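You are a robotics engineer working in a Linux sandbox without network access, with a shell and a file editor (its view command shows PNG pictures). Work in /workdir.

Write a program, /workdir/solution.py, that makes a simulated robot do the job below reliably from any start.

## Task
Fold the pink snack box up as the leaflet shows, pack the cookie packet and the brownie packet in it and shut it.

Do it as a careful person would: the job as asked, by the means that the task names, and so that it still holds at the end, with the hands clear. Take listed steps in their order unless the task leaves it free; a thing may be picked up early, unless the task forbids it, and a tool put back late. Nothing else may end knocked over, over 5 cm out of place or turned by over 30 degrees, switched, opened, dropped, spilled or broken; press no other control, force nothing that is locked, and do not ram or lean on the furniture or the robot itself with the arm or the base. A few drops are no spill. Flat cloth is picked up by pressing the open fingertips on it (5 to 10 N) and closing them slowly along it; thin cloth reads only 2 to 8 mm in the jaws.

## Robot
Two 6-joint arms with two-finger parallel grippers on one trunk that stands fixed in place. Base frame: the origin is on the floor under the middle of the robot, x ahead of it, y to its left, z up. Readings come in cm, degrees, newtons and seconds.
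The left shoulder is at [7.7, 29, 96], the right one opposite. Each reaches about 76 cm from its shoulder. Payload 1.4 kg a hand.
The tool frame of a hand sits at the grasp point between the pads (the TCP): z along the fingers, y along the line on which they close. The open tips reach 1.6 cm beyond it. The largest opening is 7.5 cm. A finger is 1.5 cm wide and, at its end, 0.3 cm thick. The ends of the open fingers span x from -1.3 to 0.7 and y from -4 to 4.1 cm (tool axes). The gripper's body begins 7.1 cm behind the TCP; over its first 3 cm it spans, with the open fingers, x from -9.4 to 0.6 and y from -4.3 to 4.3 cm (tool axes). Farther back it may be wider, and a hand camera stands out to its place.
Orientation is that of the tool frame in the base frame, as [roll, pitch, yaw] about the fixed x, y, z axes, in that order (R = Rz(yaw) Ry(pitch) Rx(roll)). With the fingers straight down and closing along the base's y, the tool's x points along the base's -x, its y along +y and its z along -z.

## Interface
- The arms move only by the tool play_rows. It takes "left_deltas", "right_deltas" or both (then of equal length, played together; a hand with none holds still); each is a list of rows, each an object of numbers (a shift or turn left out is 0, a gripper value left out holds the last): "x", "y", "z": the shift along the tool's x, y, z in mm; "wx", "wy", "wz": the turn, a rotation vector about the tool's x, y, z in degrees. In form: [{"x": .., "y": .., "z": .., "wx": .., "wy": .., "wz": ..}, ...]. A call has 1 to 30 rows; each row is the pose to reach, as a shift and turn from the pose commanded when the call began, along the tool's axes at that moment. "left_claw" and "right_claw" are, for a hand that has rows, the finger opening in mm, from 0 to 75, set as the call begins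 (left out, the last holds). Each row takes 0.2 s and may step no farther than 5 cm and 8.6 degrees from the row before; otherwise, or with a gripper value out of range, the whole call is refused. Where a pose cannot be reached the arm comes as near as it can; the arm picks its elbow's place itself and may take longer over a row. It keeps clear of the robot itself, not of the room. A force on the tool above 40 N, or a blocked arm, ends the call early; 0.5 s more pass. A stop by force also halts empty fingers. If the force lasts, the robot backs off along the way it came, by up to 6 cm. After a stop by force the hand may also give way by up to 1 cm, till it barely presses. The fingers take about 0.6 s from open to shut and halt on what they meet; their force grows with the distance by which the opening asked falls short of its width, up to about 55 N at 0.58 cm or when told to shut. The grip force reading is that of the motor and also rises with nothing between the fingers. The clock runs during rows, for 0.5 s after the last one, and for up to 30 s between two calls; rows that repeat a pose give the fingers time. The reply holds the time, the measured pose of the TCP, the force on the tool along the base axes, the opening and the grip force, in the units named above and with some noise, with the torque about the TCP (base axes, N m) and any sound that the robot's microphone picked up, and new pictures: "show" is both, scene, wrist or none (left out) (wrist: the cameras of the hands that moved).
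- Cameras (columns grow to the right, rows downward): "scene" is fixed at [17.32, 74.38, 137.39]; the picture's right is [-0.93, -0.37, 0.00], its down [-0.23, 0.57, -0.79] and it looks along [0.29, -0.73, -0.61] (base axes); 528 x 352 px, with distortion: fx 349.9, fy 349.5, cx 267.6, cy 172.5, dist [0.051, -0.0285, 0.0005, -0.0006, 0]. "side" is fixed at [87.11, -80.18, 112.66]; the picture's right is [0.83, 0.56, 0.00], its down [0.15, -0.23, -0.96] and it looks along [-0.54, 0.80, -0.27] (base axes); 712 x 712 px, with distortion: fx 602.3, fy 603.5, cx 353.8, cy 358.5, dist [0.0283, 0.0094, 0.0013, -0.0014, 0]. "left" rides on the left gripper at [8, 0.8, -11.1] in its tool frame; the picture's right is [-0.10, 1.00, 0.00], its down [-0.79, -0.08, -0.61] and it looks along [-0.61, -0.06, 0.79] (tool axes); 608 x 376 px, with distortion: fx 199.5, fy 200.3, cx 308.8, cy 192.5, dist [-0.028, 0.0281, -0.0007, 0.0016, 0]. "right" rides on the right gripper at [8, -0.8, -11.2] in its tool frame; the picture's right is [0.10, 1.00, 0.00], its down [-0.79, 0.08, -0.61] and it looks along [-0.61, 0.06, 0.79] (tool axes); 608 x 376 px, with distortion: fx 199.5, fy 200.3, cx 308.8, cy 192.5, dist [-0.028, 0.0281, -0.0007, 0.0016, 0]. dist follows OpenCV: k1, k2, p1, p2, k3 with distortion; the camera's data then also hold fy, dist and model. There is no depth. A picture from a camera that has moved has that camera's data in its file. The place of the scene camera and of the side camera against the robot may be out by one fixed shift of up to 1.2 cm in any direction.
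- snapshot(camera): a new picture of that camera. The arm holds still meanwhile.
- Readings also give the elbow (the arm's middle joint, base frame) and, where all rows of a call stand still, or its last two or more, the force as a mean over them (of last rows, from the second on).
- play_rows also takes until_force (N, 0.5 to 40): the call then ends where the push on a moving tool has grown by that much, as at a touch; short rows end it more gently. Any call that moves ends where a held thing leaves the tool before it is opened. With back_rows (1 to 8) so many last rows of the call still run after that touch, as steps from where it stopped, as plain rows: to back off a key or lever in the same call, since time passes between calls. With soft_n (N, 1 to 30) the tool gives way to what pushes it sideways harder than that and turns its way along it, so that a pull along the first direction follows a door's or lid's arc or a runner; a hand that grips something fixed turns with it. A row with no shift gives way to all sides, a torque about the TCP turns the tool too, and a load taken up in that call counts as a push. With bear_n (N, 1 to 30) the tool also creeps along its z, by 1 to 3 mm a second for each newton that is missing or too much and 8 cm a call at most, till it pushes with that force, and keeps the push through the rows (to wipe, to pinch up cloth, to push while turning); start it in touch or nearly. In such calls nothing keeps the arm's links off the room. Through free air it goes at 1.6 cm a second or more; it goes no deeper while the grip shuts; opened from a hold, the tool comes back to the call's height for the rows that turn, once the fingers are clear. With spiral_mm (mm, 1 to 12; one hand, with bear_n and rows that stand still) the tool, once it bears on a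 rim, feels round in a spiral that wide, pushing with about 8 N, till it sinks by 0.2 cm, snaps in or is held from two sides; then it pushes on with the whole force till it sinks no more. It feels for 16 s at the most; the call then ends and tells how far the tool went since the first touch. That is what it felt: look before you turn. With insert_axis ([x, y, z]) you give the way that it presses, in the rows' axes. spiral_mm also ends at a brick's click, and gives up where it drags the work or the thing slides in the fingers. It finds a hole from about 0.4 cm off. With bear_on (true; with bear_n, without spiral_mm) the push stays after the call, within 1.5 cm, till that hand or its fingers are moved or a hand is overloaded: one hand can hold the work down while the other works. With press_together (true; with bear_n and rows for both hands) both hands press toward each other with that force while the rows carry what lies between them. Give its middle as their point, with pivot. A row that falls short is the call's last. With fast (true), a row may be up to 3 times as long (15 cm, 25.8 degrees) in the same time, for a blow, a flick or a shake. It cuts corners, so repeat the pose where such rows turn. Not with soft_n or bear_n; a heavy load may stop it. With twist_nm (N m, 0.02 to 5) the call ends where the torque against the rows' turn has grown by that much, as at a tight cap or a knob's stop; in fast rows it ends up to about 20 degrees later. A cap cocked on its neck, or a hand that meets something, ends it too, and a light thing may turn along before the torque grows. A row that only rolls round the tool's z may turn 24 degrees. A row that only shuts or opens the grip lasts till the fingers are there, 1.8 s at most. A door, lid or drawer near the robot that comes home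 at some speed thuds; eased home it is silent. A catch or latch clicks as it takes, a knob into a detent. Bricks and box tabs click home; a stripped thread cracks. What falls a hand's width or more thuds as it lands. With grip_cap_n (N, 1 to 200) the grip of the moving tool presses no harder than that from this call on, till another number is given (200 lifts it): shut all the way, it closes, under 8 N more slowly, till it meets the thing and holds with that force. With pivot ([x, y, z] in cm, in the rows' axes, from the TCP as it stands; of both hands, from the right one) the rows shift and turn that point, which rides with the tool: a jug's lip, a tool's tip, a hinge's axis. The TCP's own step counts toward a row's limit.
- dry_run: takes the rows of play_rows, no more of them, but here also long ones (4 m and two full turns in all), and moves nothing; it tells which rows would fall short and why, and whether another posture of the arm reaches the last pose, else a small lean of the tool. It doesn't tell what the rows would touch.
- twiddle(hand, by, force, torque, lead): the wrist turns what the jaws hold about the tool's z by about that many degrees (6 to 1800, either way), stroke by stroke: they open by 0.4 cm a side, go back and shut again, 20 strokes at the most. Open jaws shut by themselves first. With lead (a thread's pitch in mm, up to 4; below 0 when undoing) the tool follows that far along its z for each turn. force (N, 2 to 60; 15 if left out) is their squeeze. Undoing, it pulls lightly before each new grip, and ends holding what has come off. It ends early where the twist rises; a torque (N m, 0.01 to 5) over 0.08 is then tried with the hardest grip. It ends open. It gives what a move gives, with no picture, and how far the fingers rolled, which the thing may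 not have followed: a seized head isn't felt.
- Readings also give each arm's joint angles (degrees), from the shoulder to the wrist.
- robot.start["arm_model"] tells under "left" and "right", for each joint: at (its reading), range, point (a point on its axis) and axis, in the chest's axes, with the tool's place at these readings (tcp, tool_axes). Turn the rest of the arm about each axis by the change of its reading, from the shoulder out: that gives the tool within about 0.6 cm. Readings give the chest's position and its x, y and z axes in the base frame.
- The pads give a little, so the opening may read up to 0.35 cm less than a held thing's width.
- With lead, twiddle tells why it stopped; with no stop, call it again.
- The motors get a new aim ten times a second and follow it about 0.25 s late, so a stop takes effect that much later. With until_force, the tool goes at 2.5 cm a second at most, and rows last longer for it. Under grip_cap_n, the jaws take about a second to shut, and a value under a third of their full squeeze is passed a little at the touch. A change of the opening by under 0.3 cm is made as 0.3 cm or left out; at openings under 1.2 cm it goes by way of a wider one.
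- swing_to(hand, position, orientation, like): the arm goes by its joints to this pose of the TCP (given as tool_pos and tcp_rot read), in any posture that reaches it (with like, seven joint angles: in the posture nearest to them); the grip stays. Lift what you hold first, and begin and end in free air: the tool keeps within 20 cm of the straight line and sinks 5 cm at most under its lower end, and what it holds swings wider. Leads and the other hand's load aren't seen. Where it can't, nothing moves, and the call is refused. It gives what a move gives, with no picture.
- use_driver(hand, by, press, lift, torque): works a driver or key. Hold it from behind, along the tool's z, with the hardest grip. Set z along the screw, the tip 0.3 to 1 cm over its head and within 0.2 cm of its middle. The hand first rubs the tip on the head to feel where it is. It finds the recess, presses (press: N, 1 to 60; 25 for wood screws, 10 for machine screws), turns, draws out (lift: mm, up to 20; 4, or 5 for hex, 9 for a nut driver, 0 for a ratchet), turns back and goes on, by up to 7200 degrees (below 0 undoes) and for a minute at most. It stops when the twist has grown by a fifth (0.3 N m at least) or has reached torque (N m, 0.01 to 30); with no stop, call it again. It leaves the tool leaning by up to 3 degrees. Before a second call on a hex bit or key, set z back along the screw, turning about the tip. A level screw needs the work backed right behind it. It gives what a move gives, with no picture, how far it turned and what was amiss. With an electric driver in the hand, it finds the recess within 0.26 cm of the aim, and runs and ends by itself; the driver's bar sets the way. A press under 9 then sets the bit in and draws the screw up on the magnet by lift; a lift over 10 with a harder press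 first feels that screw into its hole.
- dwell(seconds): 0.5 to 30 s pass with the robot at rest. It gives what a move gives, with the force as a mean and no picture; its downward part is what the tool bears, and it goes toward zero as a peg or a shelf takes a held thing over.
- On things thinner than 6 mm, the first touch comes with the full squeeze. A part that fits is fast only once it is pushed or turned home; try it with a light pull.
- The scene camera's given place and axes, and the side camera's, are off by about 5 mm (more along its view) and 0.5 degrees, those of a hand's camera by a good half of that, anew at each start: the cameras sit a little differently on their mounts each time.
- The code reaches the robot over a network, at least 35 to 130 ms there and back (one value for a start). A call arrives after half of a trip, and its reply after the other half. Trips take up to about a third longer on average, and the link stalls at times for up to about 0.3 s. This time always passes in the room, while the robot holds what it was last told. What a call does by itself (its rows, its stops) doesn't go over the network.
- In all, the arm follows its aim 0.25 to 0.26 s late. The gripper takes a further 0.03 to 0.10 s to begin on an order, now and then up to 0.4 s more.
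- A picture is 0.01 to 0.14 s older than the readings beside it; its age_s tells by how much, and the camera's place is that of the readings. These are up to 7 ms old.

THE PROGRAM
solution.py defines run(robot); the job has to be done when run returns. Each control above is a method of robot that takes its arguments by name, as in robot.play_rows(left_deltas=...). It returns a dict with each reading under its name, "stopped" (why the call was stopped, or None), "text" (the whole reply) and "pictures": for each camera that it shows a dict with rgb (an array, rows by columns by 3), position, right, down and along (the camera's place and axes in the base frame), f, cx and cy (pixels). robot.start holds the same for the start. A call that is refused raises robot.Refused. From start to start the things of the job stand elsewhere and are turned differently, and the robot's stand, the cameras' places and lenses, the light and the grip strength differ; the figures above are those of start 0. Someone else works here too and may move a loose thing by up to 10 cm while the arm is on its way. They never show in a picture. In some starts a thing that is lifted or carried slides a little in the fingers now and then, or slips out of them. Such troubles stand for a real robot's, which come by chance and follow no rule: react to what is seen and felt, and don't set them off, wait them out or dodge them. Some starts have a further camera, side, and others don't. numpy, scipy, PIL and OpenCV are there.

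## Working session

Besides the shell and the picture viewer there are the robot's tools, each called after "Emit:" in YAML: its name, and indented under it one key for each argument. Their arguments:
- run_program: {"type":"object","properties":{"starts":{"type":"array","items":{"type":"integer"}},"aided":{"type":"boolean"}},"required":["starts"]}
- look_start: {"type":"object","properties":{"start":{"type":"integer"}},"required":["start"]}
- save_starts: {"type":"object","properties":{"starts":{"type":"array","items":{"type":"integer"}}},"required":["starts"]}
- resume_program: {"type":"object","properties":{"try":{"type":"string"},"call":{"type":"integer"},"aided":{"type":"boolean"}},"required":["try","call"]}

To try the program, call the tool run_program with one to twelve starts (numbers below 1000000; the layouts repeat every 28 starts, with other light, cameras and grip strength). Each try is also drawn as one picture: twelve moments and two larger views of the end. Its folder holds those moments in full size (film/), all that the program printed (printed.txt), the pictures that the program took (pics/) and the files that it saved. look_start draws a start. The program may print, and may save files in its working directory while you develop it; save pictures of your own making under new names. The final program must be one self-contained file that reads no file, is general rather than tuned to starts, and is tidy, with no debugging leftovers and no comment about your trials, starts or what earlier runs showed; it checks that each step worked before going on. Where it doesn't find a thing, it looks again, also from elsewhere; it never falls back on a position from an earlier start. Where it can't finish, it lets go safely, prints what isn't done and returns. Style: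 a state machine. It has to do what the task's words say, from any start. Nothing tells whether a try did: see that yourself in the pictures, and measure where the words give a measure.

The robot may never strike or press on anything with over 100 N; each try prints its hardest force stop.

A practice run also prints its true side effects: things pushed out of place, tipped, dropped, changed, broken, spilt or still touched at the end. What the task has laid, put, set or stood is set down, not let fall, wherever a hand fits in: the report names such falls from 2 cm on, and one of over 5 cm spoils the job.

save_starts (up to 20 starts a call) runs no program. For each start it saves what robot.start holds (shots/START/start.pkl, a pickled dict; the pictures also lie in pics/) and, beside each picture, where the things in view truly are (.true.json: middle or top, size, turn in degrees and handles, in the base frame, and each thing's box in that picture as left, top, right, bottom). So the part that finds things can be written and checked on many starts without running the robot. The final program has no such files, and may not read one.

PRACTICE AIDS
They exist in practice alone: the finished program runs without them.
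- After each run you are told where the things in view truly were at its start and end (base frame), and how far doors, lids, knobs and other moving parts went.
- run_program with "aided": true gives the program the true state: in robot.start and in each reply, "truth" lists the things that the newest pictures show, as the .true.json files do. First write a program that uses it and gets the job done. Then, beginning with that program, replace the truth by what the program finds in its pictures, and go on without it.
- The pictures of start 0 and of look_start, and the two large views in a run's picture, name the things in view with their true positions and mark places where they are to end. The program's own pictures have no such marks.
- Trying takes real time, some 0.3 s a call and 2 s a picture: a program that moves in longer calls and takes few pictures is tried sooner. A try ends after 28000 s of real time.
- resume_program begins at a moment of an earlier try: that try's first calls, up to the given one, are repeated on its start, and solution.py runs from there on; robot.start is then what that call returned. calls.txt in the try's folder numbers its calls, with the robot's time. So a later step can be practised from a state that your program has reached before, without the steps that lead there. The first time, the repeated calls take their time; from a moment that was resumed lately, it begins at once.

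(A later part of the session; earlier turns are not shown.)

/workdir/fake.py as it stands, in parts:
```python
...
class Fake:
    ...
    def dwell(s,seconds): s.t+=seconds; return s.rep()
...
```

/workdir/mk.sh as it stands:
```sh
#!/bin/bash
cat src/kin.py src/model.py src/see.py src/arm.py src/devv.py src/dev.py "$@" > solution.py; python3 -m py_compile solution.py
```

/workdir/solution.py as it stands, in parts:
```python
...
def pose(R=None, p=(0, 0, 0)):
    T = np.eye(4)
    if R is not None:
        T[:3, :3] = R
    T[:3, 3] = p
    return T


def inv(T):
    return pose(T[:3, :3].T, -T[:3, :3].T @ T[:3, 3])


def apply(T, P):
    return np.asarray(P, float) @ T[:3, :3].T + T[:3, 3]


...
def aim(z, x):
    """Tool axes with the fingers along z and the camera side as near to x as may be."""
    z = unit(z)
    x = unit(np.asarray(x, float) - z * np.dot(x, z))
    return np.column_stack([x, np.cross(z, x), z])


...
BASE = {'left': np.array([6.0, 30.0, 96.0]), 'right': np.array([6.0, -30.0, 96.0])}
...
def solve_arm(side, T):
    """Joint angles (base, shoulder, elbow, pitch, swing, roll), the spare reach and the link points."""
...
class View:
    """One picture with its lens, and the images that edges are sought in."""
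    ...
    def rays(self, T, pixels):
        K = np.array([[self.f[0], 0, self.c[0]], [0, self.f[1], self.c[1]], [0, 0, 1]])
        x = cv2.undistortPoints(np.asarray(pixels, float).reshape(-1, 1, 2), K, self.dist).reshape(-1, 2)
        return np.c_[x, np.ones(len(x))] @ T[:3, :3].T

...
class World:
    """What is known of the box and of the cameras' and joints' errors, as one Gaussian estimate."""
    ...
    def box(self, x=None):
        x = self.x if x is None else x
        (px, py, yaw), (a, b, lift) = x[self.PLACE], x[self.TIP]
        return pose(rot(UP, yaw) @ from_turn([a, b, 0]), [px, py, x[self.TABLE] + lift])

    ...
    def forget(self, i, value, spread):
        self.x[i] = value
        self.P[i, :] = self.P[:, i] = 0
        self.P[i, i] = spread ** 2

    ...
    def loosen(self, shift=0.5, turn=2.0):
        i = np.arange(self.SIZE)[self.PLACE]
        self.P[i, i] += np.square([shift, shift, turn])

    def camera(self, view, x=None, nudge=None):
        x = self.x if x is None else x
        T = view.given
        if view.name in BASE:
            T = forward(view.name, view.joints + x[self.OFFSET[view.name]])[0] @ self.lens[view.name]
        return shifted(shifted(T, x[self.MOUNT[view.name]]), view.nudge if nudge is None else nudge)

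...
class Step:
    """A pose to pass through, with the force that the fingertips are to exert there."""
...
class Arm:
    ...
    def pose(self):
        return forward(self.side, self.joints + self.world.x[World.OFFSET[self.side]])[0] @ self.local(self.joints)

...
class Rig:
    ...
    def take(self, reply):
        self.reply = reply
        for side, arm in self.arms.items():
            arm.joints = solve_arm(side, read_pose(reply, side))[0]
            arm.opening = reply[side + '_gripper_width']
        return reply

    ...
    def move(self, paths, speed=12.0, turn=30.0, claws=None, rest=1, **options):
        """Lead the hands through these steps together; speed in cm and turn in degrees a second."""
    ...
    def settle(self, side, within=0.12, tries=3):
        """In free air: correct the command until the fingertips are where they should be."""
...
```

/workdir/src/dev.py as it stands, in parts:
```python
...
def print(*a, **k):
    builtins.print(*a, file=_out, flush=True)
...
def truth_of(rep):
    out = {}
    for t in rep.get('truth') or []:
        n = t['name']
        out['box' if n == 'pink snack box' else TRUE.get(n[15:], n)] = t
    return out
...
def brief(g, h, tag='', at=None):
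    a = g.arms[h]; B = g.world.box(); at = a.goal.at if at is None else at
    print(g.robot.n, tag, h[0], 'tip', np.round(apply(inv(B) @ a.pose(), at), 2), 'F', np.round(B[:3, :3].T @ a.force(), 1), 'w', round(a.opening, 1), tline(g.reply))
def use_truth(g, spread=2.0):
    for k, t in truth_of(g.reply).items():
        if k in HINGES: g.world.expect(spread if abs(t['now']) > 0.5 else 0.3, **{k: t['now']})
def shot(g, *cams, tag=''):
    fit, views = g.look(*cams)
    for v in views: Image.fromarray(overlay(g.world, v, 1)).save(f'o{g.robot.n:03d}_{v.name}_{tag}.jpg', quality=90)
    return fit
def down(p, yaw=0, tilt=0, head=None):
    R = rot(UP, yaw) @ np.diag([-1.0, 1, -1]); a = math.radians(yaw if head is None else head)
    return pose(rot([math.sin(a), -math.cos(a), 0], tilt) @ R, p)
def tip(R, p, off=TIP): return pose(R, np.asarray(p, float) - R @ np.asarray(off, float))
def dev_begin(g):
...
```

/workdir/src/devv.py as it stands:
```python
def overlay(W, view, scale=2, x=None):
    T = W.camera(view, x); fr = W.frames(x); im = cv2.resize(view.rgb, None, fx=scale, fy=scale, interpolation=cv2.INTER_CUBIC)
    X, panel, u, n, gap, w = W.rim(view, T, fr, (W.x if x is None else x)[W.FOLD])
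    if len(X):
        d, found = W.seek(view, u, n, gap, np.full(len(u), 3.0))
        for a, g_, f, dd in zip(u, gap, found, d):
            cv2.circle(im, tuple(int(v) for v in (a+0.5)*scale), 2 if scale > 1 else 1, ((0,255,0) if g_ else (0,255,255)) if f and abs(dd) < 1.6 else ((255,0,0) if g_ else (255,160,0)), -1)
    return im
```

View /workdir/v/a.png

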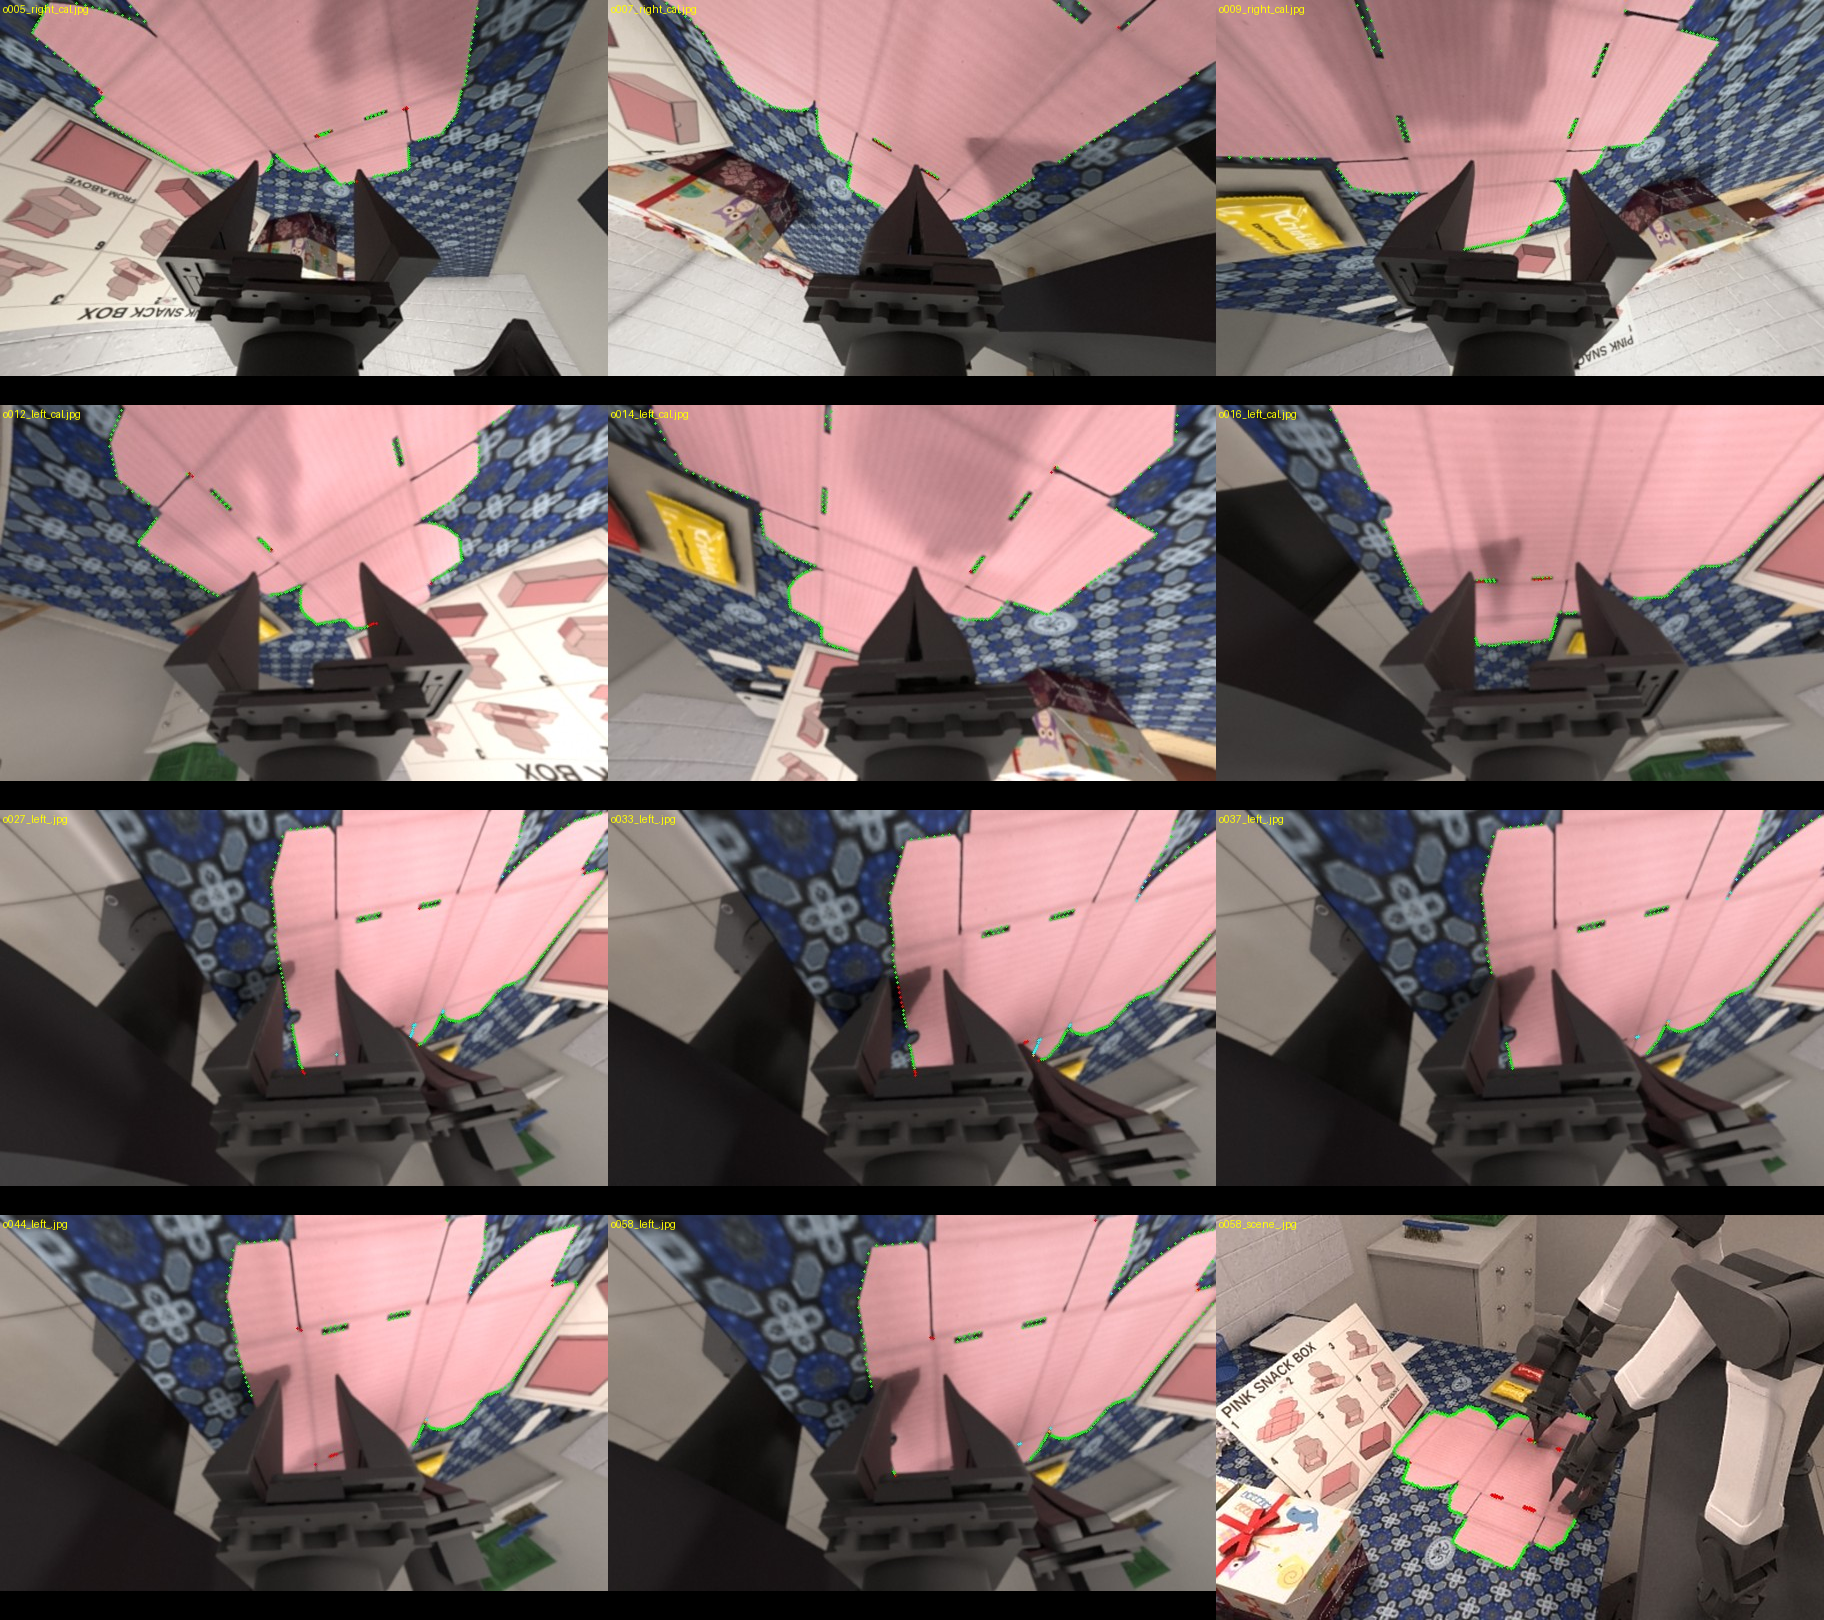

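```bash
cd /workdir && cat > ld.py <<'EOF'
# dev: load a run's log and rebuild views with the world estimate of that moment
import pickle, sys, glob, numpy as np
import solution as S
from solution import *
import builtins; print = builtins.print
def load(run):
    d = sorted(glob.glob(f'/workdir/runs/{run}*'))[0]
    return pickle.load(open(d+'/log.pkl','rb'))
def view_at(log, n):
    e = next(e for e in log if e['n']==n); W = World(log[0])
    nx = next((f for f in log if f['n']>n and 'x' in f), e); W.x = nx['x'].copy()
    cam = list(e['pictures'])[0]; v = View(cam, e['pictures'][cam])
    if cam in BASE: v.joints = solve_arm(cam, v.given @ inv(W.lens[cam]))[0]
    return W, v
def ground(W, v, px, z=76):
    T = W.camera(v); r = v.rays(T, px); return T[:3,3] + r*((z-T[2,3])/r[:,2])[:,None]
EOF
python3 - <<'EOF'
from ld import *
log=load('007')
W,v=view_at(log,27)
print(ground(W,v,[(65,2),(150,100),(228,195)]))
print(log[0]['truth'][0], log[-1]['truth'][5])
EOF
cat >> src/dev.py <<'EOF'
def start_no():
    return int(os.getcwd().split('start')[-1]) if 'runs' in os.getcwd() else int(os.environ.get('ST', 21))
EOF
cat > e5.py <<'EOF'
def exp(g):
    dev_begin(g); Wd = g.world; var = start_no()//28
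    W = lambda *p: apply(Wd.box(), p)
    D = lambda *v: Wd.box()[:3,:3] @ np.array(v, float)
    ang = lambda n: truth_of(g.reply).get(n, {'now': -99})['now']
    def touch(h, R, p, o, f):
        g.move({h: Step(tip(R, p-(0,0,0.2), o), at=o)}, speed=2, rest=2); brief(g,h,'touch')
        p = apply(g.arms[h].pose(), o)
        if f: g.move({h: [Step(tip(R, p, o), at=o), Step(tip(R, p, o), (0,0,-f), o)]}, speed=2); brief(g,h,'press')
        return p
    g.move({'left': down((34,24,90))}, speed=20)
    Rr = aim(D(-0.45,0.0,-0.85), D(1,0,0)); o=(0.6,0,1.6)
    g.move({'right': Step(tip(Rr, W(4,3,2), o), at=o)}, claws={'right':0}, speed=20); g.settle('right'); brief(g,'right')
    p = touch('right', Rr, W(4,3,0.26), o, 14 if var < 2 else 6)
    Wd.loosen(0.2,0.5)
    X=-4.5; wd=7.5
    if var == 2:
        for k in (1,2,3,4):
            g.move({'right': Step(tip(Rr, p+(-2*k,0,0), o), (-2,0,-6), o)}, speed=3); brief(g,'right','drag')
        b = truth_of(g.reply)['box']
        for i, v in zip(range(37, 40), (b['centre'][0]+0.3, b['centre'][1], b['yaw'])): Wd.forget(i, v, 0.5)
    lean = math.radians((5,10,5)[var])
    Rl = aim(D(0,math.sin(lean),-math.cos(lean)), D(-1,0,0))
    sgn = 1 if Rl[2,1] < 0 else -1
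    off = (0, sgn*wd/2, 1.6)
    S = lambda y,z,fy=0,fz=0: Step(tip(Rl, W(X,y,z), off), D(0,fy,fz), off)
    cs = lambda a: math.cos(math.radians(a)); sn = lambda a: math.sin(math.radians(a))
    g.move({'left': S(-11.9,5)}, claws={'left':wd}, speed=15)
    for f in (2,3,5,1):
        g.move({'left': S(-11.9,2)}, speed=6); shot(g,'left')
        g.move({'left': S(-11.8,0.8)}, speed=3); g.settle('left'); brief(g,'left','hover')
        if var == 2:
            g.move({'left': S(-12.5,0.8)}, speed=3)
            lean = math.radians(25); Rl = aim(D(0,math.sin(lean),-math.cos(lean)), D(-1,0,0))
            g.move({'left': [S(-12.5,-1.0), S(-10.9,-1.0)]}, speed=3); brief(g,'left','under'); z0 = -0.5
        else:
            q = apply(inv(Wd.box()), touch('left', Rl, W(X,-11.8,0), off, 0)); z0 = q[2]
            shot(g,'left'); brief(g,'left','seen')
            g.move({'left': S(-11.48,z0,f/2,-0.5)}, speed=2, rest=2); brief(g,'left',f'push {f/2}')
            g.move({'left': S(-11.48,z0,f,0)}, speed=2, rest=2); brief(g,'left',f'push {f}')
        for a in (2,5,10,20):
            g.move({'left': S(-6.15-5.33*cs(a), z0+5.33*sn(a), f)}, speed=1.5); brief(g,'left',f'lift {a}')
            if a >= 10 and ang('front') < 1: break
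        if ang('front') > 5: break
        g.move({'left': S(-11.9,2)}, speed=6); Wd.loosen(0.3,1)
    else: return
    use_truth(g); shot(g,'left')
    lean = math.radians(5); Rl = aim(D(0,math.sin(lean),-math.cos(lean)), D(-1,0,0))
    arc = lambda a, r=5.33: S(-6.15-r*cs(a), max(0.3, 5.33*sn(a)-1.0))
    lo = 20
    for top in (35,60,90,115,140):
        g.move({'left': [arc(a) if a <= 90 else S(-6.15-4.3*cs(a), 4.3*sn(a)) for a in range(lo,top+1,5)]}, speed=4, rest=2); brief(g,'left',top)
        g.move({'left': [arc(a) if a <= 90 else S(-6.15-4.3*cs(a), 4.3*sn(a)) for a in range(top,lo-1,-5)] + [S(-12,0.8)]}, speed=4); brief(g,'left','back')
        g.take(g.robot.dwell(seconds=4)); brief(g,'left','dwell')
    use_truth(g); shot(g,'left','scene')
    g.take(g.robot.dwell(seconds=30)); brief(g,'left','dwell')
EOF
./mk.sh e5.py; for s in 21 49 77; do ST=$s python3 fake.py 21 | grep -v 'table -0.[0-9] shelf' | tail -5; done
```

```text
[[20.73 25.23 76.  ]
 [21.14 21.3  76.  ]
 [22.05 13.2  76.  ]]
{'name': 'pink snack box', 'centre': [37.5, 7.9, 76.1], 'size': [17.6, 12.3, 0.3], 'yaw': -97.0, 'tilt': 0, 'foot_top_z': [76.0, 76.3]} {'name': 'pink snack box left front ear', 'centre': [30.6, 20.3, 76.2], 'handles': [[31.3, 22.5, 76.2]], 'moves': 'turns', 'axis': [0.99, -0.13, 0.0], 'pivot': [30.0, 17.6, 76.2], 'now': -0.0, 'shut_open': [90.0, 0.0]}
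call 68 arms gap -0.8 table 0.7 shelf 10.5
call 69 arms gap 0.2 table 0.7 shelf 10.7
call 70 arms gap 0.4 table 0.7 shelf 10.7
call 71 arms gap 0.6 table 0.7 shelf 10.7
time 111.40000000000005 calls 72
call 65 arms gap 0.4 table 0.7 shelf 8.5
call 67 arms gap -0.1 table 0.7 shelf 9.4
call 68 arms gap -0.1 table 0.7 shelf 9.6
call 69 arms gap 0.8 table 0.7 shelf 9.8
time 111.40000000000005 calls 72
call 67 arms gap -1.9 table 3.1 shelf 6.1
call 68 arms gap -0.9 table 3.1 shelf 7.0
call 69 arms gap -0.8 table 3.1 shelf 7.2
call 70 arms gap 0.3 table 3.1 shelf 6.7
time 111.80000000000008 calls 70
```

```bash
cd /workdir && sed -i 's/W(4,3,2)/W(6.5,3,2)/; s/W(4,3,0.26)/W(6.5,3,0.26)/; s/(35,60,90,115,140)/(35,60,90,110,130)/; s/X=-4.5/X=-5.5/' e5.py && ./mk.sh e5.py; for s in 21 49 77; do ST=$s python3 fake.py 21 | grep -v 'table -0.[0-9] shelf' | tail -2; done
```

```text
cal [0. 0. 0. 0. 0. 0. 0. 0. 0. 0. 0. 0.] [ 76.   37.5   7.9 -97. ]
time 111.40000000000005 calls 72
cal [0. 0. 0. 0. 0. 0. 0. 0. 0. 0. 0. 0.] [ 76.   37.5   7.9 -97. ]
time 111.40000000000005 calls 72
call 66 arms gap 0.7 table 3.2 shelf 4.6
time 111.80000000000008 calls 70
```

Emit:
run_program:
  starts: [21,49,77]
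  aided: true

```text
start 21: the program ran to its end; ended at 103 s after 70 calls; force stops 0; side effects: snack box is still touched; picture: runs/008_start21/film.png
truly, at the start (base frame, cm): pink snack box middle [37.5, 7.9, 76.1], turned -97.0 degrees; cookie packet middle [48.5, -13.7, 77.6], turned -103.0 degrees; pink snack box inside top [37.9, 7.9, 76.3], turned -97.0 degrees; brownie packet middle [46.4, -22.2, 77.6], turned -103.0 degrees; pink snack box front wall middle [28.8, 9.0, 76.1], turned to 0.0 degrees (shut 90.0, open 0.0); pink snack box right front ear middle [27.6, -2.2, 76.1], turned to -0.0 degrees (shut 90.0, open 0.0); pink snack box left front ear middle [30.2, 20.1, 76.1], turned to -0.0 degrees (shut 90.0, open 0.0); pink snack box right outer wall middle [36.1, -3.5, 76.1], turned to 0.0 degrees (shut 90.0, open 0.0); pink snack box right wall top middle [35.8, -6.4, 76.1], turned to 0.0 degrees (shut 90.0, open 0.0); pink snack box left outer wall middle [38.8, 19.4, 76.1], turned to 0.0 degrees (shut 90.0, open 0.0); pink snack box right inner wall middle [35.4, -9.4, 76.1], turned to 0.0 degrees (shut 90.0, open 0.0); pink snack box back wall middle [46.2, 6.9, 76.1], turned to -0.0 degrees (shut 90.0, open 0.0); pink snack box left wall top middle [39.2, 22.3, 76.1], turned to 0.0 degrees (shut 90.0, open 0.0); pink snack box right back ear middle [44.8, -4.2, 76.1], turned to 0.0 degrees (shut 90.0, open 0.0); pink snack box left inner wall middle [39.5, 25.2, 76.1], turned to 0.0 degrees (shut 90.0, open 0.0); pink snack box left back ear middle [47.4, 18.0, 76.1], turned to 0.0 degrees (shut 90.0, open 0.0)
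truly, at the end (base frame, cm): pink snack box middle [38.0, 8.1, 76.1], turned -100.0 degrees; cookie packet middle [48.5, -13.7, 77.6], turned -103.0 degrees; pink snack box inside top [38.4, 8.0, 76.3], turned -100.0 degrees; brownie packet middle [46.4, -22.2, 77.6], turned -103.0 degrees; pink snack box right outer wall middle [36.0, -3.2, 76.2], turned to 0.6 degrees (shut 90.0, open 0.0); pink snack box left front ear middle [31.3, 20.6, 76.2], turned to -0.0 degrees (shut 90.0, open 0.0); pink snack box front wall middle [29.3, 9.6, 76.2], turned to 0.4 degrees (shut 90.0, open 0.0); pink snack box right back ear middle [44.6, -4.4, 76.2], turned to 0.6 degrees (shut 90.0, open 0.0); pink snack box right wall top middle [35.5, -6.2, 76.2], turned to -0.0 degrees (shut 90.0, open 0.0); pink snack box back wall middle [46.7, 6.6, 76.1], turned to 0.0 degrees (shut 90.0, open 0.0); pink snack box right inner wall middle [35.0, -9.1, 76.2], turned to -0.0 degrees (shut 90.0, open 0.0); pink snack box left outer wall middle [39.9, 19.4, 76.2], turned to 0.6 degrees (shut 90.0, open 0.0); pink snack box right front ear middle [27.5, -1.5, 76.2], turned to 0.0 degrees (shut 90.0, open 0.0); pink snack box left wall top middle [40.4, 22.4, 76.2], turned to -0.0 degrees (shut 90.0, open 0.0); pink snack box left inner wall middle [40.9, 25.3, 76.2], turned to -0.0 degrees (shut 90.0, open 0.0); pink snack box right lid wing middle [53.7, -4.4, 76.2], turned to 0.5 degrees (shut 90.0, open 0.0)
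truly, parts that move: pink snack box front wall turns from 90 (shut) to 0 (open) degrees: 0 at the start, 0 to 6 on the way, 0.4 at the end; pink snack box right front ear turns from 90 (shut) to 0 (open) degrees: -0 at the start, -0 to -0 on the way, 0 at the end; pink snack box left front ear turns from 90 (shut) to 0 (open) degrees: -0 at the start, -0 to -0 on the way, -0 at the end; pink snack box right outer wall turns from 90 (shut) to 0 (open) degrees: 0 at the start, 0 to 0.6 on the way, 0.6 at the end; pink snack box right wall top turns from 90 (shut) to 0 (open) degrees: 0 at the start, 0 to 0 on the way, -0 at the end; pink snack box left outer wall turns from 90 (shut) to 0 (open) degrees: 0 at the start, 0 to 0.6 on the way, 0.6 at the end; pink snack box right inner wall turns from 90 (shut) to 0 (open) degrees: 0 at the start, 0 to 0 on the way, -0 at the end; pink snack box back wall turns from 90 (shut) to 0 (open) degrees: -0 at the start, -0 to -0 on the way, 0 at the end

start 49: the program ran to its end; ended at 98 s after 71 calls; force stops 0; side effects: snack box is still touched; picture: runs/008_start49/film.png
truly, at the start (base frame, cm): pink snack box middle [37.5, 7.9, 76.1], turned -97.0 degrees; cookie packet middle [48.5, -13.7, 77.6], turned -103.0 degrees; pink snack box inside top [37.9, 7.9, 76.3], turned -97.0 degrees; brownie packet middle [46.4, -22.2, 77.6], turned -103.0 degrees; pink snack box front wall middle [28.8, 9.0, 76.1], turned to 0.0 degrees (shut 90.0, open 0.0); pink snack box left front ear middle [30.2, 20.1, 76.1], turned to -0.0 degrees (shut 90.0, open 0.0); pink snack box left outer wall middle [38.8, 19.4, 76.1], turned to 0.0 degrees (shut 90.0, open 0.0); pink snack box right front ear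 middle [27.6, -2.2, 76.1], turned to -0.0 degrees (shut 90.0, open 0.0); pink snack box right outer wall middle [36.1, -3.5, 76.1], turned to 0.0 degrees (shut 90.0, open 0.0); pink snack box left wall top middle [39.2, 22.3, 76.1], turned to 0.0 degrees (shut 90.0, open 0.0); pink snack box back wall middle [46.2, 6.9, 76.1], turned to -0.0 degrees (shut 90.0, open 0.0); pink snack box right wall top middle [35.8, -6.4, 76.1], turned to 0.0 degrees (shut 90.0, open 0.0); pink snack box left inner wall middle [39.5, 25.2, 76.1], turned to 0.0 degrees (shut 90.0, open 0.0); pink snack box left back ear middle [47.4, 18.0, 76.1], turned to 0.0 degrees (shut 90.0, open 0.0); pink snack box right back ear middle [44.8, -4.2, 76.1], turned to 0.0 degrees (shut 90.0, open 0.0); pink snack box right inner wall middle [35.4, -9.4, 76.1], turned to 0.0 degrees (shut 90.0, open 0.0)
truly, at the end (base frame, cm): pink snack box middle [37.7, 8.0, 76.1], turned -98.0 degrees; cookie packet middle [48.5, -13.7, 77.6], turned -103.0 degrees; pink snack box inside top [38.1, 8.0, 76.3], turned -98.0 degrees; brownie packet middle [46.4, -22.2, 77.6], turned -103.0 degrees; pink snack box right outer wall middle [36.1, -3.4, 76.2], turned to 0.0 degrees (shut 90.0, open 0.0); pink snack box left front ear middle [30.7, 20.3, 76.2], turned to -0.0 degrees (shut 90.0, open 0.0); pink snack box front wall middle [29.0, 9.3, 76.2], turned to 0.5 degrees (shut 90.0, open 0.0); pink snack box right back ear middle [44.7, -4.3, 76.2], turned to 0.0 degrees (shut 90.0, open 0.0); pink snack box right wall top middle [35.7, -6.3, 76.2], turned to -0.0 degrees (shut 90.0, open 0.0); pink snack box back wall middle [46.5, 6.8, 76.1], turned to 0.0 degrees (shut 90.0, open 0.0); pink snack box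 left outer wall middle [39.4, 19.4, 76.2], turned to -0.0 degrees (shut 90.0, open 0.0); pink snack box right inner wall middle [35.3, -9.2, 76.2], turned to -0.0 degrees (shut 90.0, open 0.0); pink snack box right front ear middle [27.5, -1.9, 76.2], turned to 0.0 degrees (shut 90.0, open 0.0); pink snack box left wall top middle [39.8, 22.3, 76.2], turned to -0.0 degrees (shut 90.0, open 0.0); pink snack box right lid wing middle [53.8, -4.0, 76.2], turned to 0.0 degrees (shut 90.0, open 0.0); pink snack box left inner wall middle [40.2, 25.3, 76.2], turned to -0.0 degrees (shut 90.0, open 0.0)
truly, parts that move: pink snack box front wall turns from 90 (shut) to 0 (open) degrees: 0 at the start, 0 to 6.1 on the way, 0.5 at the end; pink snack box left front ear turns from 90 (shut) to 0 (open) degrees: -0 at the start, -0 to -0 on the way, -0 at the end; pink snack box left outer wall turns from 90 (shut) to 0 (open) degrees: 0 at the start, 0 to 0 on the way, -0 at the end; pink snack box right front ear turns from 90 (shut) to 0 (open) degrees: -0 at the start, -0 to -0 on the way, 0 at the end; pink snack box right outer wall turns from 90 (shut) to 0 (open) degrees: 0 at the start, 0 to 0 on the way, 0 at the end; pink snack box left wall top turns from 90 (shut) to 0 (open) degrees: 0 at the start, 0 to 0 on the way, -0 at the end; pink snack box back wall turns from 90 (shut) to 0 (open) degrees: -0 at the start, -0 to -0 on the way, 0 at the end; pink snack box right wall top turns from 90 (shut) to 0 (open) degrees: 0 at the start, 0 to 0 on the way, -0 at the end

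start 77: the program ran to its end; ended at 106 s after 76 calls; force stops 0; side effects: snack box right side is still touched; picture: runs/008_start77/film.png
truly, at the start (base frame, cm): pink snack box middle [37.5, 7.9, 76.1], turned -97.0 degrees; cookie packet middle [48.5, -13.7, 77.6], turned -103.0 degrees; pink snack box inside top [37.9, 7.9, 76.3], turned -97.0 degrees; brownie packet middle [46.4, -22.2, 77.6], turned -103.0 degrees; pink snack box front wall middle [28.8, 9.0, 76.1], turned to 0.0 degrees (shut 90.0, open 0.0); pink snack box left front ear middle [30.2, 20.1, 76.1], turned to -0.0 degrees (shut 90.0, open 0.0); pink snack box left outer wall middle [38.8, 19.4, 76.1], turned to 0.0 degrees (shut 90.0, open 0.0); pink snack box left wall top middle [39.2, 22.3, 76.1], turned to 0.0 degrees (shut 90.0, open 0.0); pink snack box right front ear middle [27.6, -2.2, 76.1], turned to -0.0 degrees (shut 90.0, open 0.0); pink snack box left inner wall middle [39.5, 25.2, 76.1], turned to 0.0 degrees (shut 90.0, open 0.0); pink snack box back wall middle [46.2, 6.9, 76.1], turned to -0.0 degrees (shut 90.0, open 0.0); pink snack box right outer wall middle [36.1, -3.5, 76.1], turned to 0.0 degrees (shut 90.0, open 0.0); pink snack box left back ear middle [47.4, 18.0, 76.1], turned to 0.0 degrees (shut 90.0, open 0.0); pink snack box right wall top middle [35.8, -6.4, 76.1], turned to 0.0 degrees (shut 90.0, open 0.0); pink snack box right back ear middle [44.8, -4.2, 76.1], turned to 0.0 degrees (shut 90.0, open 0.0); pink snack box right inner wall middle [35.4, -9.4, 76.1], turned to 0.0 degrees (shut 90.0, open 0.0)
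truly, at the end (base frame, cm): pink snack box middle [35.9, 8.2, 76.1], turned -99.0 degrees; cookie packet middle [48.5, -13.7, 77.6], turned -103.0 degrees; pink snack box inside top [36.3, 8.2, 76.3], turned -99.0 degrees; brownie packet middle [46.4, -22.2, 77.6], turned -103.0 degrees; pink snack box right front ear middle [25.5, -1.5, 76.2], turned to 0.0 degrees (shut 90.0, open 0.0); pink snack box right outer wall middle [34.1, -3.1, 76.2], turned to 0.0 degrees (shut 90.0, open 0.0); pink snack box right wall top middle [33.6, -6.1, 76.2], turned to -0.0 degrees (shut 90.0, open 0.0); pink snack box right inner wall middle [33.1, -9.0, 76.2], turned to -0.0 degrees (shut 90.0, open 0.0); pink snack box left front ear middle [29.1, 20.7, 76.2], turned to 0.0 degrees (shut 90.0, open 0.0); pink snack box front wall middle [27.2, 9.6, 76.2], turned to 0.0 degrees (shut 90.0, open 0.0); pink snack box left outer wall middle [37.7, 19.6, 76.2], turned to -0.0 degrees (shut 90.0, open 0.0); pink snack box right back ear middle [42.7, -4.2, 76.2], turned to 0.0 degrees (shut 90.0, open 0.0); pink snack box left wall top middle [38.2, 22.5, 76.2], turned to -0.0 degrees (shut 90.0, open 0.0); pink snack box left inner wall middle [38.6, 25.4, 76.2], turned to 0.0 degrees (shut 90.0, open 0.0); pink snack box back wall middle [44.6, 6.8, 76.2], turned to -0.0 degrees (shut 90.0, open 0.0); pink snack box left back ear middle [46.2, 17.9, 76.2], turned to 0.0 degrees (shut 90.0, open 0.0)
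truly, parts that move: pink snack box front wall turns from 90 (shut) to 0 (open) degrees: 0 at the start, 0 to 0 on the way, 0 at the end; pink snack box left front ear turns from 90 (shut) to 0 (open) degrees: -0 at the start, -0 to -0 on the way, 0 at the end; pink snack box left outer wall turns from 90 (shut) to 0 (open) degrees: 0 at the start, 0 to 0 on the way, -0 at the end; pink snack box left wall top turns from 90 (shut) to 0 (open) degrees: 0 at the start, 0 to 0 on the way, -0 at the end; pink snack box right front ear turns from 90 (shut) to 0 (open) degrees: -0 at the start, -0 to -0 on the way, 0 at the end; pink snack box left inner wall turns from 90 (shut) to 0 (open) degrees: 0 at the start, 0 to 0 on the way, 0 at the end; pink snack box back wall turns from 90 (shut) to 0 (open) degrees: -0 at the start, -0 to -0 on the way, -0 at the end; pink snack box right outer wall turns from 90 (shut) to 0 (open) degrees: 0 at the start, 0 to 0 on the way, 0 at the end
```

```bash
cd /workdir && for d in $(ls -d runs/* | tail -3); do echo $d; cat $d/out.txt; done
```

```text
runs/008_start21
cal [-1.62 -0.76  0.59 -2.14  2.79 -1.1  -0.07  0.23 -0.27  0.5  -1.89  0.41] [ 76.09  37.86   7.78 -97.07]
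19  r tip [5.95 3.03 2.33] F [-0.  0. -0.] w 0.0 [37.5,7.9 -97] 
20 touch r tip [5.96 2.97 0.68] F [-0.9  0.4 -1.7] w 0.0 [37.5,7.9 -97] 
21 press r tip [ 7.36  2.42 -0.02] F [ -1.    0.2 -14.2] w 0.0 [37.5,7.9 -97] 
25 hover l tip [-5.59 -8.13  1.05] F [ 0.1 -0.1 -0. ] w 7.5 [37.5,7.9 -97] 
26 touch l tip [-5.54 -8.05  0.39] F [-0.3  0.4 -2.3] w 7.5 [37.5,7.9 -97] 
27 seen l tip [-5.45 -7.97  0.45] F [-0.4  0.5 -2.4] w 7.5 [37.5,7.9 -97] 
28 push 1.0 l tip [ -5.39 -11.41   0.2 ] F [-0.3  1.1 -1.9] w 7.5 [37.5,7.9 -97] 
29 push 2 l tip [ -5.42 -11.35   0.19] F [-0.3  2.1 -1.2] w 7.5 [37.5,7.9 -97] 
30 lift 2 l tip [ -5.42 -11.3    0.22] F [-0.2  2.   0.2] w 7.5 [37.5,7.9 -97] 
31 lift 5 l tip [ -5.43 -11.3    0.3 ] F [-0.   2.   1.9] w 7.5 [37.5,8.0 -97] front=1
32 lift 10 l tip [ -4.96 -10.34   1.1 ] F [-0.6  1.1 -0.4] w 7.5 [37.6,8.0 -97] front=1
33 lift 20 l tip [-4.81 -9.92  1.84] F [-0.7  0.8  1.2] w 7.5 [37.6,8.0 -97] front=1
37 hover l tip [ -5.53 -11.71   0.83] F [-0. -0. -0.] w 7.5 [37.6,8.0 -97] front=1
38 touch l tip [ -5.53 -11.93   0.01] F [ 0.1  0.  -2. ] w 7.5 [37.6,8.0 -97] front=1
39 seen l tip [ -5.51 -11.86   0.05] F [-0.1  0.1 -2.4] w 7.5 [37.6,8.0 -97] front=1
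40 push 1.5 l tip [ -5.53 -11.31   0.04] F [ 0.4  1.3 -1. ] w 7.5 [37.6,8.0 -97] front=1
41 push 3 l tip [ -5.54 -11.25   0.05] F [ 0.5  2.7 -0.5] w 7.5 [37.6,8.0 -97] front=1
42 lift 2 l tip [ -5.52 -11.2    0.12] F [0.6 2.6 0.5] w 7.5 [37.6,8.0 -97] front=2
43 lift 5 l tip [ -5.53 -11.22   0.3 ] F [0.6 2.5 1.5] w 7.5 [37.6,8.0 -97] front=4
44 lift 10 l tip [ -5.57 -11.19   0.55] F [0.8 2.4 3.4] w 7.5 [37.6,8.0 -97] front=6
45 lift 20 l tip [-4.89 -9.06  1.97] F [0.4 0.3 0.5] w 7.5 [37.6,8.0 -98] 
49 hover l tip [ -5.46 -11.81   0.79] F [ 0.5 -0.3 -0.1] w 7.5 [37.6,8.0 -98] 
50 touch l tip [ -5.68 -11.76   0.02] F [ 0.1  0.1 -2.1] w 7.5 [37.6,8.0 -98] 
51 seen l tip [ -5.58 -11.77   0.08] F [ 0.   0.2 -2.2] w 7.5 [37.6,8.0 -98] 
52 push 2.5 l tip [ -5.62 -11.33   0.06] F [ 0.1  2.4 -0.7] w 7.5 [37.7,8.0 -98] 
53 push 5 l tip [ -5.63 -11.2    0.07] F [ 0.2  4.7 -0.2] w 7.5 [37.7,8.0 -98] 
54 lift 2 l tip [ -5.72 -11.09   0.14] F [0.5 4.5 1.1] w 7.5 [37.8,8.0 -98] front=1
55 lift 5 l tip [ -5.86 -10.94   0.23] F [1.  4.1 2.8] w 7.5 [37.9,8.1 -99] front=2
56 lift 10 l tip [ -5.91 -10.87   0.63] F [1.3 4.  3.4] w 7.5 [37.9,8.1 -99] front=5
57 lift 20 l tip [-4.85 -8.15  2.23] F [ 0.4  1.4 -0.2] w 7.5 [38.0,8.1 -100] ear_bR=1 outerR=1 outerL=1
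62 hover l tip [ -5.48 -11.87   0.79] F [ 0.  -0.   0.1] w 7.5 [38.0,8.1 -100] ear_bR=1 outerR=1 outerL=1
63 touch l tip [ -5.48 -11.94   0.03] F [-0.2  0.1 -1.9] w 7.5 [38.0,8.1 -100] ear_bR=1 outerR=1 outerL=1
64 seen l tip [ -5.52 -11.88   0.06] F [-0.2  0.1 -2.1] w 7.5 [38.0,8.1 -100] ear_bR=1 outerR=1 outerL=1
65 push 0.5 l tip [ -5.46 -11.44   0.1 ] F [ 0.1  0.5 -1.2] w 7.5 [38.0,8.1 -100] ear_bR=1 outerR=1 outerL=1
66 push 1 l tip [ -5.45 -11.41   0.1 ] F [ 0.1  1.  -0.8] w 7.5 [38.0,8.1 -100] ear_bR=1 outerR=1 outerL=1
67 lift 2 l tip [ -5.44 -11.39   0.18] F [0.1 1.  0. ] w 7.5 [38.0,8.1 -100] ear_bR=1 outerR=1 outerL=1
68 lift 5 l tip [ -5.2  -10.96   0.56] F [-0.1  0.8 -0.8] w 7.5 [38.0,8.1 -100] ear_bR=1 outerR=1 outerL=1
69 lift 10 l tip [ -5.13 -10.83   0.97] F [-0.2  0.5 -0.2] w 7.5 [38.0,8.1 -100] ear_bR=1 outerR=1 outerL=1
runs/008_start49
cal [-1.59 -0.79  0.94 -2.69  2.51 -1.08 -0.07  0.51 -0.52  0.75 -1.87  0.2 ] [ 76.05  37.83   7.66 -97.06]
21  r tip [5.94 3.   2.27] F [ 0.2 -0.1  0.2] w 0.0 [37.5,7.9 -97] 
22 touch r tip [5.99 3.   0.45] F [-0.5 -0.  -0.6] w 0.0 [37.5,7.9 -97] 
23 press r tip [ 6.86  2.84 -0.16] F [  0.1  -0.3 -13. ] w 0.0 [37.5,7.9 -97] 
27 hover l tip [-5.56 -8.18  1.39] F [ 0.2 -0.1 -0.1] w 7.5 [37.5,7.9 -97] 
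28 touch l tip [-5.55 -8.08  0.68] F [-0.3  0.7 -2.3] w 7.5 [37.5,7.9 -97] 
29 seen l tip [-5.38 -8.07  0.72] F [-0.4  0.9 -2.5] w 7.5 [37.5,7.9 -97] 
30 push 1.0 l tip [ -5.47 -11.38   0.11] F [-0.2  1.2 -1.3] w 7.5 [37.5,7.9 -97] 
31 push 2 l tip [ -5.45 -11.34   0.11] F [-0.2  2.3 -1. ] w 7.5 [37.5,7.9 -97] 
32 lift 2 l tip [ -5.41 -11.31   0.14] F [-0.2  2.1  0.7] w 7.5 [37.5,7.9 -97] 
33 lift 5 l tip [ -5.41 -11.25   0.37] F [-0.1  1.9  1.3] w 7.5 [37.5,7.9 -97] front=2
34 lift 10 l tip [ -4.91 -10.36   1.21] F [-0.7  1.3 -1.2] w 7.5 [37.5,7.9 -97] front=1
35 lift 20 l tip [-4.81 -9.95  1.93] F [-0.7  0.7  1.1] w 7.5 [37.5,7.9 -97] front=1
39 hover l tip [ -5.61 -11.76   0.81] F [-0.1  0.1 -0. ] w 7.5 [37.5,7.9 -97] front=1
40 touch l tip [ -5.54 -11.95   0.04] F [-0.1  0.3 -2.5] w 7.5 [37.5,7.9 -97] front=1
41 seen l tip [ -5.48 -11.94   0.05] F [-0.2  0.5 -3. ] w 7.5 [37.5,7.9 -97] front=1
42 push 1.5 l tip [ -5.35 -11.28   0.13] F [-0.   1.3 -1.2] w 7.5 [37.5,7.9 -97] front=1
43 push 3 l tip [ -5.41 -11.21   0.15] F [ 0.1  2.7 -0.7] w 7.5 [37.5,8.0 -97] front=1
44 lift 2 l tip [ -5.38 -11.14   0.19] F [0.2 2.6 0.6] w 7.5 [37.6,8.0 -97] front=2
45 lift 5 l tip [ -5.39 -11.1    0.38] F [0.3 2.6 1.2] w 7.5 [37.6,8.0 -97] front=3
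46 lift 10 l tip [-4.66 -9.51  1.37] F [-0.2  0.9 -1. ] w 7.5 [37.6,8.0 -97] front=1
47 lift 20 l tip [-4.55 -9.08  2.2 ] F [-0.2  0.5  0. ] w 7.5 [37.6,8.0 -97] front=1
51 hover l tip [ -5.55 -11.7    0.84] F [ 0.5 -0.3 -0.1] w 7.5 [37.6,8.0 -97] front=1
52 touch l tip [ -5.58 -11.92   0.02] F [-0.2  0.4 -2.3] w 7.5 [37.6,8.0 -97] front=1
53 seen l tip [ -5.39 -11.94   0.04] F [-0.3  0.6 -2.8] w 7.5 [37.6,8.0 -97] front=1
54 push 2.5 l tip [ -5.36 -11.32   0.05] F [-0.2  2.4 -0.6] w 7.5 [37.6,8.0 -97] front=1
55 push 5 l tip [ -5.34 -11.2    0.07] F [-0.3  4.8 -0.2] w 7.5 [37.6,8.0 -98] front=1
56 lift 2 l tip [ -5.38 -11.12   0.17] F [-0.2  4.8  0.6] w 7.5 [37.7,8.0 -98] front=2
57 lift 5 l tip [ -5.39 -11.11   0.24] F [-0.   4.5  2.8] w 7.5 [37.7,8.0 -98] front=2
58 lift 10 l tip [ -5.4  -11.05   0.67] F [0.  4.3 3.2] w 7.5 [37.7,8.0 -98] front=6
59 lift 20 l tip [-4.64 -8.78  1.95] F [-0.   1.5  3.2] w 7.5 [37.7,8.0 -98] 
63 hover l tip [ -5.54 -11.8    0.78] F [ 0.1 -0.1 -0. ] w 7.5 [37.7,8.0 -98] 
64 touch l tip [ -5.57 -11.83   0.07] F [-0.2  0.4 -2.8] w 7.5 [37.7,8.0 -98] 
65 seen l tip [ -5.38 -11.87   0.05] F [-0.3  0.5 -3.2] w 7.5 [37.7,8.0 -98] 
66 push 0.5 l tip [ -5.48 -11.4    0.19] F [-0.3  0.7 -1.6] w 7.5 [37.7,8.0 -98] 
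67 push 1 l tip [ -5.47 -11.37   0.19] F [-0.2  1.3 -1.3] w 7.5 [37.7,8.0 -98] 
68 lift 2 l tip [ -5.45 -11.36   0.32] F [-0.2  1.3 -1. ] w 7.5 [37.7,8.0 -98] 
69 lift 5 l tip [ -5.33 -11.07   0.66] F [-0.4  0.9 -0.9] w 7.5 [37.7,8.0 -98] 
70 lift 10 l tip [ -5.22 -10.8    1.07] F [-0.4  0.5  0.1] w 7.5 [37.7,8.0 -98] 
runs/008_start77
cal [-1.49 -0.76  0.8  -2.39  2.61 -0.94 -0.38  0.2   0.21 -0.16 -1.16  0.21] [ 76.04  37.85   7.85 -97.21]
21  r tip [6.11 2.93 2.11] F [ 0.  -0.   0.5] w 0.0 [37.5,7.9 -97] 
22 touch r tip [5.75 3.25 1.37] F [-1.4  0.2 -3.9] w 0.0 [37.5,7.9 -97] 
23 press r tip [7.1  2.97 1.28] F [-2.   0.1 -8.4] w 0.0 [37.5,7.9 -97] 
24 drag r tip [7.98 0.79 0.19] F [-0.8 -2.5 -4.3] w 0.0 [37.3,8.0 -97] 
25 drag r tip [ 8.14 -1.42  0.18] F [-0.4 -2.5 -4. ] w 0.0 [36.8,8.2 -98] 
26 drag r tip [ 8.27 -3.47  0.22] F [-0.3 -2.6 -3.8] w 0.0 [36.3,8.2 -99] 
27 drag r tip [ 8.59 -6.28  0.17] F [-0.1 -1.5 -4.1] w 0.0 [35.9,8.2 -99] 
28   >> left hand out of reach, approached as far as the arm can: row 16 (row 16: the arm would meet the other arm; short by 0.7 cm and 5.0 degrees)
29   >> left hand out of reach, approached as far as the arm can: row 1 (row 1: the arm would meet the other arm; short by 1.7 cm and 2.0 degrees)
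32   >> left hand out of reach, approached as far as the arm can: row 1 (row 1: the arm would meet the other arm; short by 0.7 cm and 2.0 degrees)
34 hover l tip [-6.3  -6.7   5.71] F [ -4.3   7.9 -38.9] w 7.5 [35.9,8.2 -99] 
36 under l tip [ -6.09 -10.28   2.92] F [ -6.8  20.1 -57.1] w 7.5 [35.9,8.2 -99] 
37 lift 2 l tip [-6.14 -9.8   3.94] F [ -6.1  21.9 -53.6] w 7.5 [35.9,8.2 -99] 
38 lift 5 l tip [-5.84 -9.23  4.41] F [ -5.6  21.9 -52.4] w 7.5 [35.9,8.2 -99] 
39 lift 10 l tip [-5.84 -8.98  4.93] F [ -5.3  21.4 -50.6] w 7.5 [35.9,8.2 -99] 
46 hover l tip [ -5.69 -11.23   4.74] F [ -6.   19.7 -55.4] w 7.5 [35.9,8.2 -99] 
48 under l tip [ -5.99 -10.37   2.86] F [ -6.5  20.  -57. ] w 7.5 [35.9,8.2 -99] 
49 lift 2 l tip [-5.9  -9.5   4.07] F [ -5.7  23.3 -53.8] w 7.5 [35.9,8.2 -99] 
50 lift 5 l tip [-5.33 -8.44  4.86] F [ -5.2  24.1 -53.5] w 7.5 [35.9,8.2 -99] 
51 lift 10 l tip [-5.45 -8.51  5.13] F [ -4.9  22.8 -50.4] w 7.5 [35.9,8.2 -99] 
58 hover l tip [ -5.76 -11.19   4.8 ] F [ -6.   19.8 -55.7] w 7.5 [35.9,8.2 -99] 
60 under l tip [ -6.04 -10.33   3.01] F [ -6.7  20.5 -58.5] w 7.5 [35.9,8.2 -99] 
61 lift 2 l tip [-5.89 -8.56  4.39] F [ -5.3  24.9 -50.9] w 7.5 [35.9,8.2 -99] 
62 lift 5 l tip [-5.21 -7.48  5.15] F [ -4.6  25.4 -49.8] w 7.5 [35.9,8.2 -99] 
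63 lift 10 l tip [-5.18 -7.13  5.78] F [ -4.2  24.9 -48. ] w 7.5 [35.9,8.2 -99] 
70 hover l tip [ -5.8  -11.27   4.68] F [ -6.   19.3 -54.8] w 7.5 [35.9,8.2 -99] 
72 under l tip [ -6.25 -10.37   2.89] F [ -6.7  19.9 -57.1] w 7.5 [35.9,8.2 -99] 
73 lift 2 l tip [ -6.1  -10.71   3.65] F [ -6.4  20.9 -56.2] w 7.5 [35.9,8.2 -99] 
74 lift 5 l tip [ -5.71 -10.04   4.13] F [ -5.8  21.  -54.9] w 7.5 [35.9,8.2 -99] 
75 lift 10 l tip [-5.8  -9.87  4.53] F [ -5.5  20.2 -52.1] w 7.5 [35.9,8.2 -99] 
```

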